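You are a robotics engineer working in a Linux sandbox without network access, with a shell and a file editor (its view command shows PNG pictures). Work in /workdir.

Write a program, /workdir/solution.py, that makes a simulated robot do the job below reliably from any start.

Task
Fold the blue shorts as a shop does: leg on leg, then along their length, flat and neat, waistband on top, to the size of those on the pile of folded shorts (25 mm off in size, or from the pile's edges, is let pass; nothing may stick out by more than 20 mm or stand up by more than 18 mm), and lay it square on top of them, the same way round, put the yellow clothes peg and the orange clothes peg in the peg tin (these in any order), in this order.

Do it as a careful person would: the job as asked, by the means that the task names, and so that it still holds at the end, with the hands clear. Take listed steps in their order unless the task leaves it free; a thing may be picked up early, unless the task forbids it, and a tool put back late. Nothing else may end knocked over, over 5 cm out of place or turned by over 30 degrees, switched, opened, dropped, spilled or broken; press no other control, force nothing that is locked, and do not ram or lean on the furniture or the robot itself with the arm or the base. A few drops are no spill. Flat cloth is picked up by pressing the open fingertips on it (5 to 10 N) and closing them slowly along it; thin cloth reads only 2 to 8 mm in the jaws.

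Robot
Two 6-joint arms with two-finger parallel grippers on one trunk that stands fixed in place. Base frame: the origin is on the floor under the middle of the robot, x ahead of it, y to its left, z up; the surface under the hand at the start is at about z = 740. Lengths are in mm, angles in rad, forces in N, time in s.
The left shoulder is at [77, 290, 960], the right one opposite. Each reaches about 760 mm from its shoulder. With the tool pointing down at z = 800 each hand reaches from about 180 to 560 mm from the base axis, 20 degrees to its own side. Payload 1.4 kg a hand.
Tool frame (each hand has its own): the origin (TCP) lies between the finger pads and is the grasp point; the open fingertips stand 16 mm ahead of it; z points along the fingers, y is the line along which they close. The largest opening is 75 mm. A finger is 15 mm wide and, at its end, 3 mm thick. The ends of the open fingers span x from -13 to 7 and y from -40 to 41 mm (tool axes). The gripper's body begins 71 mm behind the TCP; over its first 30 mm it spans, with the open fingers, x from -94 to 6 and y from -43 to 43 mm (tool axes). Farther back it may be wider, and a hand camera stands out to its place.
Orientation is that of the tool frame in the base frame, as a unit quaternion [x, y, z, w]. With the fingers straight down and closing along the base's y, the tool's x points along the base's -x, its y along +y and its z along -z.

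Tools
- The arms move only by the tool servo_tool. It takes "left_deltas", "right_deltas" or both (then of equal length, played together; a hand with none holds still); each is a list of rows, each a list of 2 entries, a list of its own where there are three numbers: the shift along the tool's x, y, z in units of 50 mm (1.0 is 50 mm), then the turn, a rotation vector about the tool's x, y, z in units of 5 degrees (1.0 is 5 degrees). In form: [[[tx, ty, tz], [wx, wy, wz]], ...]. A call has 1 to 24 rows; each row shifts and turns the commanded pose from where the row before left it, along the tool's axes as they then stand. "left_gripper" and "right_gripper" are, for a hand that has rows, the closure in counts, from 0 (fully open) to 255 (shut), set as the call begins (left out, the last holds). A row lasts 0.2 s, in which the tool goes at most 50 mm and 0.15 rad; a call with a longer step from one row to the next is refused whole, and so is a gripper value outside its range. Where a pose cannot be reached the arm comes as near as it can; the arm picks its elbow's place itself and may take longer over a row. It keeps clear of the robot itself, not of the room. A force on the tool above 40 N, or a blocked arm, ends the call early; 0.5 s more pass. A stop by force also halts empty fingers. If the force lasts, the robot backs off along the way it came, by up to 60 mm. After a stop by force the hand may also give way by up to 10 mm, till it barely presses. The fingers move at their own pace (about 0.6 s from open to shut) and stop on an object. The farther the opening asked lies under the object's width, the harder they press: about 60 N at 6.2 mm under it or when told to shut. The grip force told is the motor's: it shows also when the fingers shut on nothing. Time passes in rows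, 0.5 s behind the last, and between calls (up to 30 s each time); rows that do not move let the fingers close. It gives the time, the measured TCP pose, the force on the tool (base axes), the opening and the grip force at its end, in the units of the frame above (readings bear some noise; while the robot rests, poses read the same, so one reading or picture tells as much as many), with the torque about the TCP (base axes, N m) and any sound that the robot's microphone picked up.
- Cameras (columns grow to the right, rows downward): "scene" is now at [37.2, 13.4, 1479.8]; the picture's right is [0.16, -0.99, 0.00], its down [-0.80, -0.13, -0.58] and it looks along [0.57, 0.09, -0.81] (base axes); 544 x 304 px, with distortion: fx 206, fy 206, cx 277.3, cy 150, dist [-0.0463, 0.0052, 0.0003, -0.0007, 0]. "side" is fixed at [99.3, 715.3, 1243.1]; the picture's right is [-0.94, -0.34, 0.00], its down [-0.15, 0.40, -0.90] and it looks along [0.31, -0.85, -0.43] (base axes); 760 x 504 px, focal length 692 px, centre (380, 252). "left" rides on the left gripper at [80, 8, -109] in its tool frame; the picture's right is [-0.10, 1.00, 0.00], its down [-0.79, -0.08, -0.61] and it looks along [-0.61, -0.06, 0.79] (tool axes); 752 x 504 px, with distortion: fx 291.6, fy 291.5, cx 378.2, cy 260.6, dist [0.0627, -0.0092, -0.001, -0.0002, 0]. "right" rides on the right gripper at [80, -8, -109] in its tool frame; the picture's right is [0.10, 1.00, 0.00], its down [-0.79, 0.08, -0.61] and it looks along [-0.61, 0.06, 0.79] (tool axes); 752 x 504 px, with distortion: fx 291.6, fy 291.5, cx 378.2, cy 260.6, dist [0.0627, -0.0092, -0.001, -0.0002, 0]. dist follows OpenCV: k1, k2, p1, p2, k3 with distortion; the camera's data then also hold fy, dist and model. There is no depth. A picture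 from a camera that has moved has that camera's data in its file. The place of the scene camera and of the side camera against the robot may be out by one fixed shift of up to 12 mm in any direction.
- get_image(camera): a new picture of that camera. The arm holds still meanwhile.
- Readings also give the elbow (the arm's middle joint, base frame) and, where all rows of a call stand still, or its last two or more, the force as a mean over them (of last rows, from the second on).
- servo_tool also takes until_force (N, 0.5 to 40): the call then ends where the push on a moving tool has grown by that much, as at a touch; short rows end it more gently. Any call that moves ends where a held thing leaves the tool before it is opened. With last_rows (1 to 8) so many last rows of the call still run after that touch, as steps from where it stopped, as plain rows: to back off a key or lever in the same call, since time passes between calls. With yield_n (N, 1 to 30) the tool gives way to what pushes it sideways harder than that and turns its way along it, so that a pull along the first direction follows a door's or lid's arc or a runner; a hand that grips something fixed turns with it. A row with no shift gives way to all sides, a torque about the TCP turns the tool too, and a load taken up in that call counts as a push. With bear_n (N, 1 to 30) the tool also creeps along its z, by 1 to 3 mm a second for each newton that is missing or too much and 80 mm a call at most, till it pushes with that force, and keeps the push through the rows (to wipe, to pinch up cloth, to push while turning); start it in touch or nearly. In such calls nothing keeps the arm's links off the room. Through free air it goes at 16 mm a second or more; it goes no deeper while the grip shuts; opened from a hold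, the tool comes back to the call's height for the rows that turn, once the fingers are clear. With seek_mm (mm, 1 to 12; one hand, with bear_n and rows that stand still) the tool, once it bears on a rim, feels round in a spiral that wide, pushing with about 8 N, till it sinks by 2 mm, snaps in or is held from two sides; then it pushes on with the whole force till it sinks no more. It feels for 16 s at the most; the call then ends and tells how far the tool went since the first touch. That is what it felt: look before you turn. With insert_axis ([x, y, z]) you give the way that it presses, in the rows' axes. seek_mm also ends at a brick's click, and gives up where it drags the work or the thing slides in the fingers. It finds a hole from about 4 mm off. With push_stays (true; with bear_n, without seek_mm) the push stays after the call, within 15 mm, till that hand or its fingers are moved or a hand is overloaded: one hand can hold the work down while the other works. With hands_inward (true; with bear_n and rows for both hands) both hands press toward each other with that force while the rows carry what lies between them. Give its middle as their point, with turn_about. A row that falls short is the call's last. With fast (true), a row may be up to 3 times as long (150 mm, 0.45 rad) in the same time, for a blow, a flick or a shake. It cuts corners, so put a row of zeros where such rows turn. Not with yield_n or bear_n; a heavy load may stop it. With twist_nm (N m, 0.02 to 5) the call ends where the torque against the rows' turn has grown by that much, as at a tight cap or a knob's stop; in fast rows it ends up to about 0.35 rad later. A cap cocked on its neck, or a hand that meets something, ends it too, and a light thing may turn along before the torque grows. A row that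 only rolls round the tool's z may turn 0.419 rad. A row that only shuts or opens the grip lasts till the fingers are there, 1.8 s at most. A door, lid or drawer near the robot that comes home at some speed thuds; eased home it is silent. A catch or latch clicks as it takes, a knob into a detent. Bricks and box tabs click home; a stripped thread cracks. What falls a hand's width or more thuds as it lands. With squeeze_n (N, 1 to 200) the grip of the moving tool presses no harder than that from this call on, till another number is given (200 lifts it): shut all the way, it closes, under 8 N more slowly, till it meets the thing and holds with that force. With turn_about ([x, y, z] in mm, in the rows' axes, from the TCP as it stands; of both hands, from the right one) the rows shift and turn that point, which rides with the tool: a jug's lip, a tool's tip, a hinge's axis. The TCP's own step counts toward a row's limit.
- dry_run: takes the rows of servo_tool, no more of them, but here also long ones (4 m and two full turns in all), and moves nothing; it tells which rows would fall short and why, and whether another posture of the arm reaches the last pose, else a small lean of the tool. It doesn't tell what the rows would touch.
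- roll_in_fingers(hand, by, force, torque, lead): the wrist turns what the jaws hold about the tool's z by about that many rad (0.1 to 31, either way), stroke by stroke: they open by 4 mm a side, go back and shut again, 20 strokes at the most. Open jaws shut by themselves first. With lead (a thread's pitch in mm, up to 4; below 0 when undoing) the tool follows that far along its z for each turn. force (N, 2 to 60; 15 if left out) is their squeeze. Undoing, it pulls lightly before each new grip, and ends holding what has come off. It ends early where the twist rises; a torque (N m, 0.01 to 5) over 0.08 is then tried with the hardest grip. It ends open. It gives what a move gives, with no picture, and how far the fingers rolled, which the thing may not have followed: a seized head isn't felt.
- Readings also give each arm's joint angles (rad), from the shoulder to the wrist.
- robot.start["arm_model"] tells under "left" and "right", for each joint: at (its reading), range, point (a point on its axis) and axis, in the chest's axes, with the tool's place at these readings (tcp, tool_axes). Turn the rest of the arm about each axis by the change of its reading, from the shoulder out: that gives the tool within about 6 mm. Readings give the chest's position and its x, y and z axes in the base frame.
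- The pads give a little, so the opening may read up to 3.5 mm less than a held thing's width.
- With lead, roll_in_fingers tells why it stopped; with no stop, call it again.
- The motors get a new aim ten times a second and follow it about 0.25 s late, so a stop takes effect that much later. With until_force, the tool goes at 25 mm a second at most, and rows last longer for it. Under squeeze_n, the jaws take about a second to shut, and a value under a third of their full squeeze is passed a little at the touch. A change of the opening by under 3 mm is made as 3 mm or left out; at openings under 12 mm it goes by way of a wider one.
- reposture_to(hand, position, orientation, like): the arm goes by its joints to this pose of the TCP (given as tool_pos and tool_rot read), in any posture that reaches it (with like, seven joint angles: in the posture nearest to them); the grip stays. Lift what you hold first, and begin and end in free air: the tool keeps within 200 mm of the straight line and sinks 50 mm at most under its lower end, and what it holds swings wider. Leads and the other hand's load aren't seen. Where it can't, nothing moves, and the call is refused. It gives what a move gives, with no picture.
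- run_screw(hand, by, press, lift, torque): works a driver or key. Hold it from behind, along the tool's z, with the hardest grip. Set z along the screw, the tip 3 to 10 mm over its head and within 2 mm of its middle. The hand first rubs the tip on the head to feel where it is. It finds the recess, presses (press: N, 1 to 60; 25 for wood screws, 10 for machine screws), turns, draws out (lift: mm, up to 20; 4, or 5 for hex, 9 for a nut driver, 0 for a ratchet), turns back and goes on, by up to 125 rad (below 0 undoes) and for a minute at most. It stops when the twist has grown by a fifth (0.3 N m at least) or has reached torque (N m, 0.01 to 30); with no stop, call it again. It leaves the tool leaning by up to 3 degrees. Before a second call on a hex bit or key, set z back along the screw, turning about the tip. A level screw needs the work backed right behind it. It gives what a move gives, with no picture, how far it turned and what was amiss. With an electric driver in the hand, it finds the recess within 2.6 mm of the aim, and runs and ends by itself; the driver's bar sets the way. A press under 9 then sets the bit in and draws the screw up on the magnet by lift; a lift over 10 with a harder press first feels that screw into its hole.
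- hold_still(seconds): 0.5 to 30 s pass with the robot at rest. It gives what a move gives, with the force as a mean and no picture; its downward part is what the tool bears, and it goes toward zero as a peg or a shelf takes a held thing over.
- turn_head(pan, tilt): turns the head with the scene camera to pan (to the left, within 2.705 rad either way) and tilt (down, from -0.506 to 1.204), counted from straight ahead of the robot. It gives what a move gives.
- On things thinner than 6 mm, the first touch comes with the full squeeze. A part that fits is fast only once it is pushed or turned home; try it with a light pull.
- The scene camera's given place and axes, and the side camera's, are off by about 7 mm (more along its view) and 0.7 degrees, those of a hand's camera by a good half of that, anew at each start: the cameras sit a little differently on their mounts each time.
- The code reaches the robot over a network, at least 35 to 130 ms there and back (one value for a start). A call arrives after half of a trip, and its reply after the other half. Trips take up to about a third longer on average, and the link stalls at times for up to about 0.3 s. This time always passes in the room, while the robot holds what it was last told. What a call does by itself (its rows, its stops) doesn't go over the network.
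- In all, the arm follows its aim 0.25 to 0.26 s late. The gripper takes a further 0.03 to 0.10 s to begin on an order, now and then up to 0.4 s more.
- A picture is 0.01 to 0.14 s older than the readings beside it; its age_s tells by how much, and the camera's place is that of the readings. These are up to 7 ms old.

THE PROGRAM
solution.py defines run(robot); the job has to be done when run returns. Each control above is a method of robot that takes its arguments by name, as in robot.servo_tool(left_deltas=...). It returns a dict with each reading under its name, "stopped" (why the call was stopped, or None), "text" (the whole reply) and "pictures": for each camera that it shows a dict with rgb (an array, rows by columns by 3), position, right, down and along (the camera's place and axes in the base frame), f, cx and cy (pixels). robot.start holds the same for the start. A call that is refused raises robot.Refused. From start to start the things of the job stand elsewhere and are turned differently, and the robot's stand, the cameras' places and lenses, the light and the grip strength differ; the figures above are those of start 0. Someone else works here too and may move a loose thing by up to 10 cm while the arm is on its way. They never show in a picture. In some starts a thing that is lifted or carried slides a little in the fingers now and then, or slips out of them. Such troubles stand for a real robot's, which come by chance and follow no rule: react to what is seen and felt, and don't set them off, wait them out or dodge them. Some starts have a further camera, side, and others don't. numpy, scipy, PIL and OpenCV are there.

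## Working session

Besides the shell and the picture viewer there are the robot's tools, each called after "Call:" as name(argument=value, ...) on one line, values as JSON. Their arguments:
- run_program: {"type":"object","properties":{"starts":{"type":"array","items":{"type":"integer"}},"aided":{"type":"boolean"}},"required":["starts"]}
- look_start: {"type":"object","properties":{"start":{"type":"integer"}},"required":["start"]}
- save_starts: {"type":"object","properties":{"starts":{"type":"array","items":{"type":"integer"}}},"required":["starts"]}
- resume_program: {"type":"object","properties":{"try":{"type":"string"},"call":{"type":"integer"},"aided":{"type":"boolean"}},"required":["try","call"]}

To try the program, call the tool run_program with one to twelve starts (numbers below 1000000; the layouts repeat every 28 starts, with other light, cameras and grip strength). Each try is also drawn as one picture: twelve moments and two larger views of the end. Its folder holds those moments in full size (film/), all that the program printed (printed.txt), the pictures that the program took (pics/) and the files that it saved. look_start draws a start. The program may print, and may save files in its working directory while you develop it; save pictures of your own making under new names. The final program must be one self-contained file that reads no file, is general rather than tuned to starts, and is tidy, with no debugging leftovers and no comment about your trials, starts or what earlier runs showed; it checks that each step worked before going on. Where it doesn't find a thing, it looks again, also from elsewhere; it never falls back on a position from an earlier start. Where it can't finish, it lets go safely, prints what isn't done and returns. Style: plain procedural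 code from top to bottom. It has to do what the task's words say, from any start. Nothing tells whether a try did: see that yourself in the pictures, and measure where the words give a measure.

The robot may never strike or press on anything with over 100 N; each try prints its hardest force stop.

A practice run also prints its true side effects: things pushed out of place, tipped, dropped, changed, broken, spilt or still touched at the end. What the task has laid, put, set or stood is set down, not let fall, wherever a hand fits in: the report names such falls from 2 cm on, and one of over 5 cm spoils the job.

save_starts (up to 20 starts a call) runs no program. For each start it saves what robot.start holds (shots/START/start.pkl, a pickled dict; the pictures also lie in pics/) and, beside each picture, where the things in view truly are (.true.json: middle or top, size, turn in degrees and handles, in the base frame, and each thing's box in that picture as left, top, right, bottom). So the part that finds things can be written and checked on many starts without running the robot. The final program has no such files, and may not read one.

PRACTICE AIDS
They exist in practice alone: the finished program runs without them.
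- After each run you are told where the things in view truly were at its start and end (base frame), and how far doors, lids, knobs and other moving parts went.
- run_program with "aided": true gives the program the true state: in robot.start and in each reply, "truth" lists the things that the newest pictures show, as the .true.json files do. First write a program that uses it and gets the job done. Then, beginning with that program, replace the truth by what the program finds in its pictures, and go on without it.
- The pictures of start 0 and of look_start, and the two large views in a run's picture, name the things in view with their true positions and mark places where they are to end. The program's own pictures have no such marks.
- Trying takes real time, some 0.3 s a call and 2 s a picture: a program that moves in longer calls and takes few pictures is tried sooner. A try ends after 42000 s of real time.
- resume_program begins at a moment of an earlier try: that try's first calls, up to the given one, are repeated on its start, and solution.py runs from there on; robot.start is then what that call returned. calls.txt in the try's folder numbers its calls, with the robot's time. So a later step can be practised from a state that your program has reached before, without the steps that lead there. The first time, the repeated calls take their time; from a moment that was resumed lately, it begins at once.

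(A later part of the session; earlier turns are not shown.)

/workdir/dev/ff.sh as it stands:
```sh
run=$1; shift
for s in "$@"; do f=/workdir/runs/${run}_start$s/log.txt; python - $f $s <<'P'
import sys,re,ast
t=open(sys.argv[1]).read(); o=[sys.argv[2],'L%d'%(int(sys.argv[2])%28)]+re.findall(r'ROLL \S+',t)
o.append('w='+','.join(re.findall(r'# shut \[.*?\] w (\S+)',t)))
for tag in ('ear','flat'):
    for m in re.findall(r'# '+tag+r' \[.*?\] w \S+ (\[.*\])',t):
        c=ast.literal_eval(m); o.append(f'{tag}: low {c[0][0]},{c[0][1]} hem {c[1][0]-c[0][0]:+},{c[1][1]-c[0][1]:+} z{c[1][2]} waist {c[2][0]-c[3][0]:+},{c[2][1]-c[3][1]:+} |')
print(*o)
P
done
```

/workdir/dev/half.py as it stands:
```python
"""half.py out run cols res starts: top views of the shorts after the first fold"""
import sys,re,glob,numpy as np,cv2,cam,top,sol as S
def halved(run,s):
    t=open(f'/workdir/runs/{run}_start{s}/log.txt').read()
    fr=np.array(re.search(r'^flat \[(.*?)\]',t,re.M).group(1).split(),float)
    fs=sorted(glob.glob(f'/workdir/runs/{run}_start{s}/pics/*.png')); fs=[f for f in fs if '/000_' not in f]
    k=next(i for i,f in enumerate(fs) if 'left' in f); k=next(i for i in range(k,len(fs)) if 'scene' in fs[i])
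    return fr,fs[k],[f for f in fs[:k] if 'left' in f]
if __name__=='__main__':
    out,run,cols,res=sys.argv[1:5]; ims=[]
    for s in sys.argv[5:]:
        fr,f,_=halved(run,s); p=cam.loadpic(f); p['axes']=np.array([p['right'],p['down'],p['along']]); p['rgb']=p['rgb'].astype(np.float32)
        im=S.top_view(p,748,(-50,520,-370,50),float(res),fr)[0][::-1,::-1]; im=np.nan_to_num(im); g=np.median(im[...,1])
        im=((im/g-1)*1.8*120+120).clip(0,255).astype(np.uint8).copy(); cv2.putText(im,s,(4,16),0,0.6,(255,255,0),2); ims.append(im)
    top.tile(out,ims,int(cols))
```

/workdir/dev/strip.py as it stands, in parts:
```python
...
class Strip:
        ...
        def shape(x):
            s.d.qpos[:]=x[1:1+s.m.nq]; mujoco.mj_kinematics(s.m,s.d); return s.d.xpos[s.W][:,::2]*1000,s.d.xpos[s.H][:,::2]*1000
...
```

Call:
run_program(starts=[421,422,423,424,426,430,431,433,434,436,438,445], aided=true)

```text
start 421: the program ran to its end; ended at 141 s after 123 calls; force stops 0; side effects: none; picture: runs/022_start421/film.png
truly, at the start (base frame, mm): blue shorts middle [503.0, 310.0, 743.0], its own corners (two of the hem, then the upper outer ends) [[265.0, -7.0, 746.0], [265.0, 627.0, 746.0], [745.0, 508.0, 747.0], [744.0, 115.0, 750.0]], the middle of its top edge [745.0, 310.0, 743.0], 100% lying open; yellow clothes peg middle [370.0, -46.0, 748.0], turned -35.0 degrees; peg tin top [327.0, -240.0, 744.0], turned -105.0 degrees; orange clothes peg middle [353.0, -119.0, 748.0], turned -5.0 degrees; peg tin middle [327.0, -240.0, 765.0], turned -105.0 degrees; red stopper middle [393.0, -395.0, 785.0], turned -90.0 degrees; green stopper middle [445.0, -395.0, 785.0], turned -90.0 degrees; folded red shorts middle [599.0, -162.0, 764.0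], turned -91.0 degrees; folded beige shorts middle [593.0, -157.0, 748.0], turned -93.0 degrees; mustard lid middle [506.0, -395.0, 774.0], turned -90.0 degrees
truly, at the end (base frame, mm): blue shorts middle [585.0, -134.0, 781.0], its own corners (two of the hem, then the upper outer ends) [[641.0, -305.0, 783.0], [643.0, -304.0, 774.0], [737.0, -192.0, 785.0], [761.0, -169.0, 774.0]], the middle of its top edge [737.0, -3.0, 797.0], 31% lying open; yellow clothes peg middle [347.0, -262.0, 753.0], turned 27.0 degrees; peg tin top [337.0, -247.0, 744.0], turned -95.0 degrees; orange clothes peg middle [341.0, -236.0, 764.0], turned 0.0 degrees; mustard pot middle [385.0, -505.0, 762.0], turned -90.0 degrees; red stopper middle [393.0, -395.0, 785.0], turned -90.0 degrees; blue liner middle [385.0, -585.0, 767.0], turned -90.0 degrees; green stopper middle [445.0, -395.0, 785.0], turned -90.0 degrees; mustard lid middle [506.0, -395.0, 774.0], turned -90.0 degrees; peg tin middle [337.0, -247.0, 765.0], turned -95.0 degrees; gallery plate middle [525.0, -532.0, 748.0], turned -90.0 degrees; cruet post middle [565.0, -395.0, 806.0], turned -90.0 degrees; cruet base middle [500.0, -740.0, 768.0], turned -90.0 degrees

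start 422: the simulator could not run this start; take another

start 423: the program ran to its end; ended at 150 s after 127 calls; force stops 0; side effects: none; picture: runs/022_start423/film.png
truly, at the start (base frame, mm): blue shorts middle [503.0, 210.0, 743.0], its own corners (two of the hem, then the upper outer ends) [[265.0, -107.0, 746.0], [265.0, 527.0, 746.0], [745.0, 408.0, 747.0], [744.0, 15.0, 750.0]], the middle of its top edge [745.0, 210.0, 743.0], 100% lying open; yellow clothes peg middle [245.0, -189.0, 748.0], turned 70.0 degrees; peg tin top [403.0, -329.0, 744.0], turned -86.0 degrees; orange clothes peg middle [386.0, -197.0, 748.0], turned 7.0 degrees; peg tin middle [403.0, -329.0, 765.0], turned -86.0 degrees; red stopper middle [393.0, -495.0, 785.0], turned -90.0 degrees; green stopper middle [445.0, -495.0, 785.0], turned -90.0 degrees; folded red shorts middle [640.0, -256.0, 764.0], turned -87.0 degrees; folded beige shorts middle [633.0, -250.0, 748.0], turned -90.0 degrees
truly, at the end (base frame, mm): blue shorts middle [629.0, -234.0, 781.0], its own corners (two of the hem, then the upper outer ends) [[693.0, -404.0, 780.0], [686.0, -420.0, 776.0], [779.0, -291.0, 778.0], [794.0, -258.0, 774.0]], the middle of its top edge [766.0, -97.0, 794.0], 32% lying open; yellow clothes peg middle [408.0, -342.0, 752.0], turned 8.0 degrees; peg tin top [404.0, -329.0, 744.0], turned -86.0 degrees; orange clothes peg middle [402.0, -320.0, 753.0], turned 20.0 degrees; red stopper middle [393.0, -495.0, 785.0], turned -90.0 degrees; mustard pot middle [385.0, -605.0, 762.0], turned -90.0 degrees; green stopper middle [445.0, -495.0, 785.0], turned -90.0 degrees; blue liner middle [385.0, -685.0, 767.0], turned -90.0 degrees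; peg tin middle [404.0, -329.0, 765.0], turned -86.0 degrees; mustard lid middle [506.0, -495.0, 774.0], turned -90.0 degrees; cruet post middle [565.0, -495.0, 806.0], turned -90.0 degrees; gallery plate middle [525.0, -632.0, 748.0], turned -90.0 degrees

start 424: the program ran to its end; ended at 173 s after 156 calls; force stops 0; side effects: none; picture: runs/022_start424/film.png
truly, at the start (base frame, mm): blue shorts middle [453.0, 210.0, 743.0], its own corners (two of the hem, then the upper outer ends) [[215.0, -107.0, 746.0], [215.0, 527.0, 746.0], [695.0, 408.0, 747.0], [694.0, 15.0, 750.0]], the middle of its top edge [695.0, 210.0, 743.0], 100% lying open; yellow clothes peg middle [272.0, -158.0, 748.0], turned 1.0 degrees; peg tin top [261.0, -343.0, 744.0], turned -100.0 degrees; orange clothes peg middle [240.0, -222.0, 748.0], turned -7.0 degrees; folded red shorts middle [507.0, -280.0, 764.0], turned -92.0 degrees; peg tin middle [261.0, -343.0, 765.0], turned -100.0 degrees; folded beige shorts middle [501.0, -274.0, 748.0], turned -94.0 degrees; green stopper middle [395.0, -495.0, 785.0], turned -90.0 degrees; red stopper middle [343.0, -495.0, 785.0], turned -90.0 degrees; mustard lid middle [456.0, -495.0, 774.0], turned -90.0 degrees; cruet post middle [515.0, -495.0, 806.0], turned -90.0 degrees; mustard pot middle [335.0, -605.0, 762.0], turned -90.0 degrees; gallery plate middle [475.0, -632.0, 748.0], turned -90.0 degrees
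truly, at the end (base frame, mm): blue shorts middle [488.0, -266.0, 781.0], its own corners (two of the hem, then the upper outer ends) [[507.0, -456.0, 772.0], [522.0, -445.0, 766.0], [641.0, -336.0, 778.0], [668.0, -294.0, 774.0]], the middle of its top edge [651.0, -146.0, 799.0], 33% lying open; yellow clothes peg middle [255.0, -352.0, 752.0], turned -3.0 degrees; peg tin top [261.0, -343.0, 744.0], turned -100.0 degrees; orange clothes peg middle [198.0, -202.0, 748.0], turned 13.0 degrees; peg tin middle [261.0, -343.0, 765.0], turned -100.0 degrees; folded beige shorts middle [501.0, -274.0, 748.0], turned -94.0 degrees; red stopper middle [343.0, -495.0, 785.0], turned -90.0 degrees; folded red shorts middle [506.0, -280.0, 764.0], turned -92.0 degrees; green stopper middle [395.0, -495.0, 785.0], turned -90.0 degrees; mustard lid middle [456.0, -495.0, 774.0], turned -90.0 degrees; mustard pot middle [335.0, -605.0, 762.0], turned -90.0 degrees; cruet post middle [515.0, -495.0, 806.0], turned -90.0 degrees

start 426: the program ran to its end; ended at 150 s after 125 calls; force stops 0; side effects: none; picture: runs/022_start426/film.png
truly, at the start (base frame, mm): blue shorts middle [553.0, 210.0, 743.0], its own corners (two of the hem, then the upper outer ends) [[315.0, -107.0, 746.0], [315.0, 527.0, 746.0], [795.0, 408.0, 747.0], [794.0, 15.0, 750.0]], the middle of its top edge [795.0, 210.0, 743.0], 100% lying open; yellow clothes peg middle [296.0, -163.0, 748.0], turned 95.0 degrees; peg tin top [358.0, -329.0, 744.0], turned -77.0 degrees; orange clothes peg middle [389.0, -164.0, 748.0], turned 31.0 degrees; peg tin middle [358.0, -329.0, 765.0], turned -77.0 degrees; folded red shorts middle [622.0, -274.0, 764.0], turned -87.0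 degrees; folded beige shorts middle [615.0, -268.0, 748.0], turned -90.0 degrees; red stopper middle [443.0, -495.0, 785.0], turned -90.0 degrees; green stopper middle [495.0, -495.0, 785.0], turned -90.0 degrees
truly, at the end (base frame, mm): blue shorts middle [600.0, -249.0, 781.0], its own corners (two of the hem, then the upper outer ends) [[663.0, -415.0, 793.0], [650.0, -418.0, 773.0], [753.0, -313.0, 778.0], [770.0, -250.0, 777.0]], the middle of its top edge [743.0, -123.0, 797.0], 33% lying open; yellow clothes peg middle [359.0, -346.0, 752.0], turned 169.0 degrees; peg tin top [358.0, -329.0, 744.0], turned -77.0 degrees; orange clothes peg middle [360.0, -317.0, 753.0], turned 2.0 degrees; red stopper middle [443.0, -495.0, 785.0], turned -90.0 degrees; mustard pot middle [435.0, -605.0, 762.0], turned -90.0 degrees; peg tin middle [358.0, -329.0, 765.0], turned -77.0 degrees; green stopper middle [495.0, -495.0, 785.0], turned -90.0 degrees; blue liner middle [435.0, -685.0, 767.0], turned -90.0 degrees; mustard lid middle [556.0, -495.0, 774.0], turned -90.0 degrees; cruet post middle [615.0, -495.0, 806.0], turned -90.0 degrees

start 430: the program ran to its end; ended at 184 s after 141 calls; force stops 0; side effects: none; picture: runs/022_start430/film.png
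truly, at the start (base frame, mm): blue shorts middle [553.0, 160.0, 743.0], its own corners (two of the hem, then the upper outer ends) [[315.0, -157.0, 746.0], [315.0, 477.0, 746.0], [795.0, 358.0, 747.0], [794.0, -35.0, 750.0]], the middle of its top edge [795.0, 160.0, 743.0], 100% lying open; yellow clothes peg middle [377.0, -183.0, 748.0], turned 7.0 degrees; peg tin top [443.0, -288.0, 744.0], turned -108.0 degrees; orange clothes peg middle [320.0, -256.0, 748.0], turned 3.0 degrees; peg tin middle [443.0, -288.0, 765.0], turned -108.0 degrees; red stopper middle [443.0, -545.0, 785.0], turned -90.0 degrees; green stopper middle [495.0, -545.0, 785.0], turned -90.0 degrees; folded red shorts middle [683.0, -305.0, 764.0], turned -87.0 degrees; folded beige shorts middle [677.0, -300.0, 748.0], turned -89.0 degrees
truly, at the end (base frame, mm): blue shorts middle [625.0, -279.0, 789.0], its own corners (two of the hem, then the upper outer ends) [[703.0, -419.0, 781.0], [693.0, -435.0, 774.0], [606.0, -345.0, 773.0], [533.0, -304.0, 772.0]], the middle of its top edge [551.0, -172.0, 774.0], 19% lying open; yellow clothes peg middle [446.0, -275.0, 752.0], turned 1.0 degrees; peg tin top [448.0, -290.0, 744.0], turned -108.0 degrees; orange clothes peg middle [445.0, -301.0, 753.0], turned -16.0 degrees; red stopper middle [443.0, -545.0, 785.0], turned -90.0 degrees; mustard pot middle [435.0, -655.0, 762.0], turned -90.0 degrees; green stopper middle [495.0, -545.0, 785.0], turned -90.0 degrees; blue liner middle [435.0, -735.0, 767.0], turned -90.0 degrees; mustard lid middle [556.0, -545.0, 774.0], turned -90.0 degrees; peg tin middle [448.0, -290.0, 765.0], turned -108.0 degrees

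start 431: the program ran to its end; ended at 161 s after 130 calls; force stops 0; side effects: none; picture: runs/022_start431/film.png
truly, at the start (base frame, mm): blue shorts middle [553.0, 160.0, 743.0], its own corners (two of the hem, then the upper outer ends) [[315.0, -157.0, 746.0], [315.0, 477.0, 746.0], [795.0, 358.0, 747.0], [794.0, -35.0, 750.0]], the middle of its top edge [795.0, 160.0, 743.0], 100% lying open; yellow clothes peg middle [382.0, -192.0, 748.0], turned -15.0 degrees; peg tin top [405.0, -388.0, 744.0], turned -102.0 degrees; orange clothes peg middle [402.0, -269.0, 748.0], turned 25.0 degrees; peg tin middle [405.0, -388.0, 765.0], turned -102.0 degrees; red stopper middle [443.0, -545.0, 785.0], turned -90.0 degrees; green stopper middle [495.0, -545.0, 785.0], turned -90.0 degrees; folded red shorts middle [659.0, -338.0, 764.0], turned -93.0 degrees; folded beige shorts middle [653.0, -332.0, 748.0], turned -95.0 degrees; mustard lid middle [556.0, -545.0, 774.0], turned -90.0 degrees
truly, at the end (base frame, mm): blue shorts middle [654.0, -320.0, 783.0], its own corners (two of the hem, then the upper outer ends) [[633.0, -498.0, 773.0], [612.0, -491.0, 769.0], [806.0, -390.0, 777.0], [824.0, -365.0, 765.0]], the middle of its top edge [820.0, -205.0, 801.0], 31% lying open; yellow clothes peg middle [409.0, -397.0, 752.0], turned -1.0 degrees; peg tin top [405.0, -388.0, 744.0], turned -102.0 degrees; orange clothes peg middle [402.0, -370.0, 753.0], turned 11.0 degrees; red stopper middle [443.0, -545.0, 785.0], turned -90.0 degrees; peg tin middle [405.0, -388.0, 765.0], turned -102.0 degrees; green stopper middle [495.0, -545.0, 785.0], turned -90.0 degrees; mustard pot middle [435.0, -655.0, 762.0], turned -90.0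 degrees; blue liner middle [435.0, -735.0, 767.0], turned -90.0 degrees; mustard lid middle [556.0, -545.0, 774.0], turned -90.0 degrees; cruet post middle [615.0, -545.0, 806.0], turned -90.0 degrees

start 433: the program ran to its end; ended at 145 s after 123 calls; force stops 0; side effects: none; picture: runs/022_start433/film.png
truly, at the start (base frame, mm): blue shorts middle [503.0, 260.0, 743.0], its own corners (two of the hem, then the upper outer ends) [[265.0, -57.0, 746.0], [265.0, 577.0, 746.0], [745.0, 458.0, 747.0], [744.0, 65.0, 750.0]], the middle of its top edge [745.0, 260.0, 743.0], 100% lying open; yellow clothes peg middle [308.0, -74.0, 748.0], turned -1.0 degrees; peg tin top [340.0, -263.0, 744.0], turned -88.0 degrees; orange clothes peg middle [308.0, -130.0, 748.0], turned 4.0 degrees; peg tin middle [340.0, -263.0, 765.0], turned -88.0 degrees; folded red shorts middle [565.0, -228.0, 764.0], turned -86.0 degrees; folded beige shorts middle [558.0, -222.0, 748.0], turned -88.0 degrees; red stopper middle [393.0, -445.0, 785.0], turned -90.0 degrees; green stopper middle [445.0, -445.0, 785.0], turned -90.0 degrees; mustard lid middle [506.0, -445.0, 774.0], turned -90.0 degrees; cruet post middle [565.0, -445.0, 806.0], turned -90.0 degrees
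truly, at the end (base frame, mm): blue shorts middle [542.0, -204.0, 781.0], its own corners (two of the hem, then the upper outer ends) [[614.0, -376.0, 778.0], [623.0, -368.0, 774.0], [697.0, -250.0, 786.0], [718.0, -217.0, 778.0]], the middle of its top edge [679.0, -61.0, 797.0], 32% lying open; yellow clothes peg middle [345.0, -274.0, 752.0], turned 1.0 degrees; peg tin top [340.0, -263.0, 744.0], turned -88.0 degrees; orange clothes peg middle [338.0, -256.0, 753.0], turned 5.0 degrees; red stopper middle [393.0, -445.0, 785.0], turned -90.0 degrees; mustard pot middle [385.0, -555.0, 762.0], turned -90.0 degrees; blue liner middle [385.0, -635.0, 767.0], turned -90.0 degrees; green stopper middle [445.0, -445.0, 785.0], turned -90.0 degrees; mustard lid middle [506.0, -445.0, 774.0], turned -90.0 degrees; peg tin middle [340.0, -263.0, 765.0], turned -88.0 degrees; cruet post middle [565.0, -445.0, 806.0], turned -90.0 degrees; gallery plate middle [525.0, -582.0, 748.0], turned -90.0 degrees

start 434: the program ran to its end; ended at 139 s after 126 calls; force stops 0; side effects: none; picture: runs/022_start434/film.png
truly, at the start (base frame, mm): blue shorts middle [503.0, 310.0, 743.0], its own corners (two of the hem, then the upper outer ends) [[265.0, -7.0, 746.0], [265.0, 627.0, 746.0], [745.0, 508.0, 747.0], [744.0, 115.0, 750.0]], the middle of its top edge [745.0, 310.0, 743.0], 100% lying open; yellow clothes peg middle [344.0, -61.0, 748.0], turned 2.0 degrees; peg tin top [363.0, -247.0, 744.0], turned -93.0 degrees; orange clothes peg middle [351.0, -130.0, 748.0], turned 9.0 degrees; peg tin middle [363.0, -247.0, 765.0], turned -93.0 degrees; red stopper middle [393.0, -395.0, 785.0], turned -90.0 degrees; green stopper middle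 [445.0, -395.0, 785.0], turned -90.0 degrees; mustard lid middle [506.0, -395.0, 774.0], turned -90.0 degrees; folded red shorts middle [638.0, -171.0, 764.0], turned -93.0 degrees; folded beige shorts middle [633.0, -165.0, 748.0], turned -95.0 degrees; cruet post middle [565.0, -395.0, 806.0], turned -90.0 degrees; mustard pot middle [385.0, -505.0, 762.0], turned -90.0 degrees
truly, at the end (base frame, mm): blue shorts middle [624.0, -139.0, 783.0], its own corners (two of the hem, then the upper outer ends) [[648.0, -326.0, 773.0], [643.0, -309.0, 773.0], [769.0, -199.0, 795.0], [790.0, -196.0, 776.0]], the middle of its top edge [787.0, -15.0, 792.0], 30% lying open; yellow clothes peg middle [362.0, -262.0, 752.0], turned -5.0 degrees; peg tin top [363.0, -247.0, 744.0], turned -93.0 degrees; orange clothes peg middle [357.0, -237.0, 753.0], turned 1.0 degrees; mustard pot middle [385.0, -505.0, 762.0], turned -90.0 degrees; blue liner middle [385.0, -585.0, 767.0], turned -90.0 degrees; red stopper middle [393.0, -395.0, 785.0], turned -90.0 degrees; green stopper middle [445.0, -395.0, 785.0], turned -90.0 degrees; mustard lid middle [506.0, -395.0, 774.0], turned -90.0 degrees; peg tin middle [363.0, -247.0, 765.0], turned -93.0 degrees; gallery plate middle [525.0, -532.0, 748.0], turned -90.0 degrees; cruet post middle [565.0, -395.0, 806.0], turned -90.0 degrees; cruet base middle [500.0, -740.0, 768.0], turned -90.0 degrees

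start 436: the program ran to its end; ended at 152 s after 129 calls; force stops 0; side effects: none; picture: runs/022_start436/film.png
truly, at the start (base frame, mm): blue shorts middle [553.0, 210.0, 743.0], its own corners (two of the hem, then the upper outer ends) [[315.0, -107.0, 746.0], [315.0, 527.0, 746.0], [795.0, 408.0, 747.0], [794.0, 15.0, 750.0]], the middle of its top edge [795.0, 210.0, 743.0], 100% lying open; yellow clothes peg middle [346.0, -133.0, 748.0], turned -8.0 degrees; peg tin top [423.0, -335.0, 744.0], turned -122.0 degrees; orange clothes peg middle [451.0, -217.0, 748.0], turned 26.0 degrees; peg tin middle [423.0, -335.0, 765.0], turned -122.0 degrees; red stopper middle [443.0, -495.0, 785.0], turned -90.0 degrees; folded red shorts middle [669.0, -263.0, 764.0], turned -93.0 degrees; folded beige shorts middle [664.0, -257.0, 748.0], turned -95.0 degrees; green stopper middle [495.0, -495.0, 785.0], turned -90.0 degrees; mustard lid middle [556.0, -495.0, 774.0], turned -90.0 degrees; cruet post middle [615.0, -495.0, 806.0], turned -90.0 degrees
truly, at the end (base frame, mm): blue shorts middle [671.0, -170.0, 780.0], its own corners (two of the hem, then the upper outer ends) [[649.0, -206.0, 773.0], [710.0, -418.0, 774.0], [794.0, -289.0, 786.0], [815.0, -56.0, 742.0]], the middle of its top edge [798.0, -103.0, 794.0], 38% lying open; yellow clothes peg middle [424.0, -348.0, 752.0], turned 2.0 degrees; peg tin top [431.0, -335.0, 744.0], turned -126.0 degrees; orange clothes peg middle [428.0, -323.0, 753.0], turned 7.0 degrees; red stopper middle [443.0, -495.0, 785.0], turned -90.0 degrees; mustard pot middle [435.0, -605.0, 762.0], turned -90.0 degrees; green stopper middle [495.0, -495.0, 785.0], turned -90.0 degrees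; peg tin middle [431.0, -335.0, 765.0], turned -126.0 degrees; blue liner middle [435.0, -685.0, 767.0], turned -90.0 degrees; mustard lid middle [556.0, -495.0, 774.0], turned -90.0 degrees

start 438: the simulator could not run this start; take another

start 445: the program ran to its end; ended at 148 s after 125 calls; force stops 0; side effects: none; picture: runs/022_start445/film.png
truly, at the start (base frame, mm): blue shorts middle [503.0, 310.0, 743.0], its own corners (two of the hem, then the upper outer ends) [[265.0, -7.0, 746.0], [265.0, 627.0, 746.0], [745.0, 508.0, 747.0], [744.0, 115.0, 750.0]], the middle of its top edge [745.0, 310.0, 743.0], 100% lying open; yellow clothes peg middle [426.0, -89.0, 748.0], turned -3.0 degrees; peg tin top [365.0, -240.0, 744.0], turned -115.0 degrees; orange clothes peg middle [291.0, -36.0, 748.0], turned 1.0 degrees; red stopper middle [393.0, -395.0, 785.0], turned -90.0 degrees; green stopper middle [445.0, -395.0, 785.0], turned -90.0 degrees; mustard pot middle [385.0, -505.0, 762.0], turned -90.0 degrees; blue liner middle [385.0, -585.0, 767.0], turned -90.0 degrees; mustard lid middle [506.0, -395.0, 774.0], turned -90.0 degrees; peg tin middle [365.0, -240.0, 765.0], turned -115.0 degrees; cruet post middle [565.0, -395.0, 806.0], turned -90.0 degrees; gallery plate middle [525.0, -532.0, 748.0], turned -90.0 degrees
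truly, at the end (base frame, mm): blue shorts middle [614.0, -154.0, 782.0], its own corners (two of the hem, then the upper outer ends) [[662.0, -305.0, 773.0], [622.0, -289.0, 773.0], [764.0, -201.0, 790.0], [780.0, -191.0, 777.0]], the middle of its top edge [757.0, -14.0, 796.0], 30% lying open; yellow clothes peg middle [364.0, -250.0, 752.0], turned 0.0 degrees; peg tin top [365.0, -240.0, 744.0], turned -115.0 degrees; orange clothes peg middle [361.0, -226.0, 753.0], turned 2.0 degrees; mustard pot middle [385.0, -505.0, 762.0], turned -90.0 degrees; blue liner middle [385.0, -585.0, 767.0], turned -90.0 degrees; red stopper middle [393.0, -395.0, 785.0], turned -90.0 degrees; green stopper middle [445.0, -395.0, 785.0], turned -90.0 degrees; mustard lid middle [506.0, -395.0, 774.0], turned -90.0 degrees; peg tin middle [365.0, -240.0, 765.0], turned -115.0 degrees; gallery plate middle [525.0, -532.0, 748.0], turned -90.0 degrees; cruet post middle [565.0, -395.0, 806.0], turned -90.0 degrees; cruet base middle [500.0, -740.0, 768.0], turned -90.0 degrees
```

```bash
cd /workdir/dev; SS="421 423 424 426 430 431 433 434 436 445"; bash ff.sh 022 $SS; python half.py h22 022 5 2.4 $SS; python top.py p22 022 last 5 2.0 $SS; python - <<'E'
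import cv2,numpy as np
a=cv2.imread('/workdir/view/h22.png'); b=cv2.imread('/workdir/view/p22.png')
w=max(a.shape[1],b.shape[1]); f=lambda x:np.pad(x,((0,0),(0,w-x.shape[1]),(0,0)))
cv2.imwrite('/workdir/view/b22.png',np.vstack([f(a),f(b)]))
E
```

```text
421 L1 ROLL 1.5 w=3.6 ear: low 0,-320 hem +12,+8 z764 waist -15,-12 | flat: low 17,-327 hem -19,+7 z751 waist -15,-12 |
423 L3 ROLL 1.5 w=8.0 ear: low 0,-320 hem +22,-3 z771 waist -10,-22 | flat: low 11,-328 hem -10,-8 z759 waist -10,-22 |
424 L4 ROLL -1 w=8.0 ear: low 0,-321 hem -1,+4 z769 waist -16,-26 | flat: low 0,-322 hem -20,+4 z758 waist -16,-26 |
426 L6 ROLL -1 w=8.9 ear: low 2,-322 hem +63,+1 z761 waist -21,-50 | flat: low 14,-343 hem -21,-4 z760 waist -19,-51 |
430 L10 ROLL -1 w=8.2 ear: low 1,-320 hem +28,-8 z768 waist -11,-25 | flat: low 10,-332 hem -12,-12 z751 waist -10,-25 |
431 L11 ROLL 1.5 w=22.1 ear: low 1,-321 hem +31,-6 z770 waist -10,-12 | flat: low 13,-332 hem +10,-9 z768 waist -10,-13 |
433 L13 ROLL 1.5 w=8.1 ear: low 1,-321 hem -3,+2 z768 waist -17,-26 | flat: low 8,-324 hem -27,+3 z749 waist -17,-26 |
434 L14 ROLL -1 w=7.2 ear: low -2,-325 hem +10,+2 z764 waist -18,-10 | flat: low 7,-327 hem -21,+3 z754 waist -18,-10 |
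436 L16 ROLL -1 w=4.6 ear: low -1,-322 hem +22,-10 z772 waist -15,-20 | flat: low 0,-332 hem +5,-8 z769 waist -14,-22 |
445 L25 ROLL 1.5 w=3.3 ear: low -1,-321 hem +6,+1 z766 waist -10,-4 | flat: low 3,-324 hem -10,+4 z758 waist -10,-4 |
```

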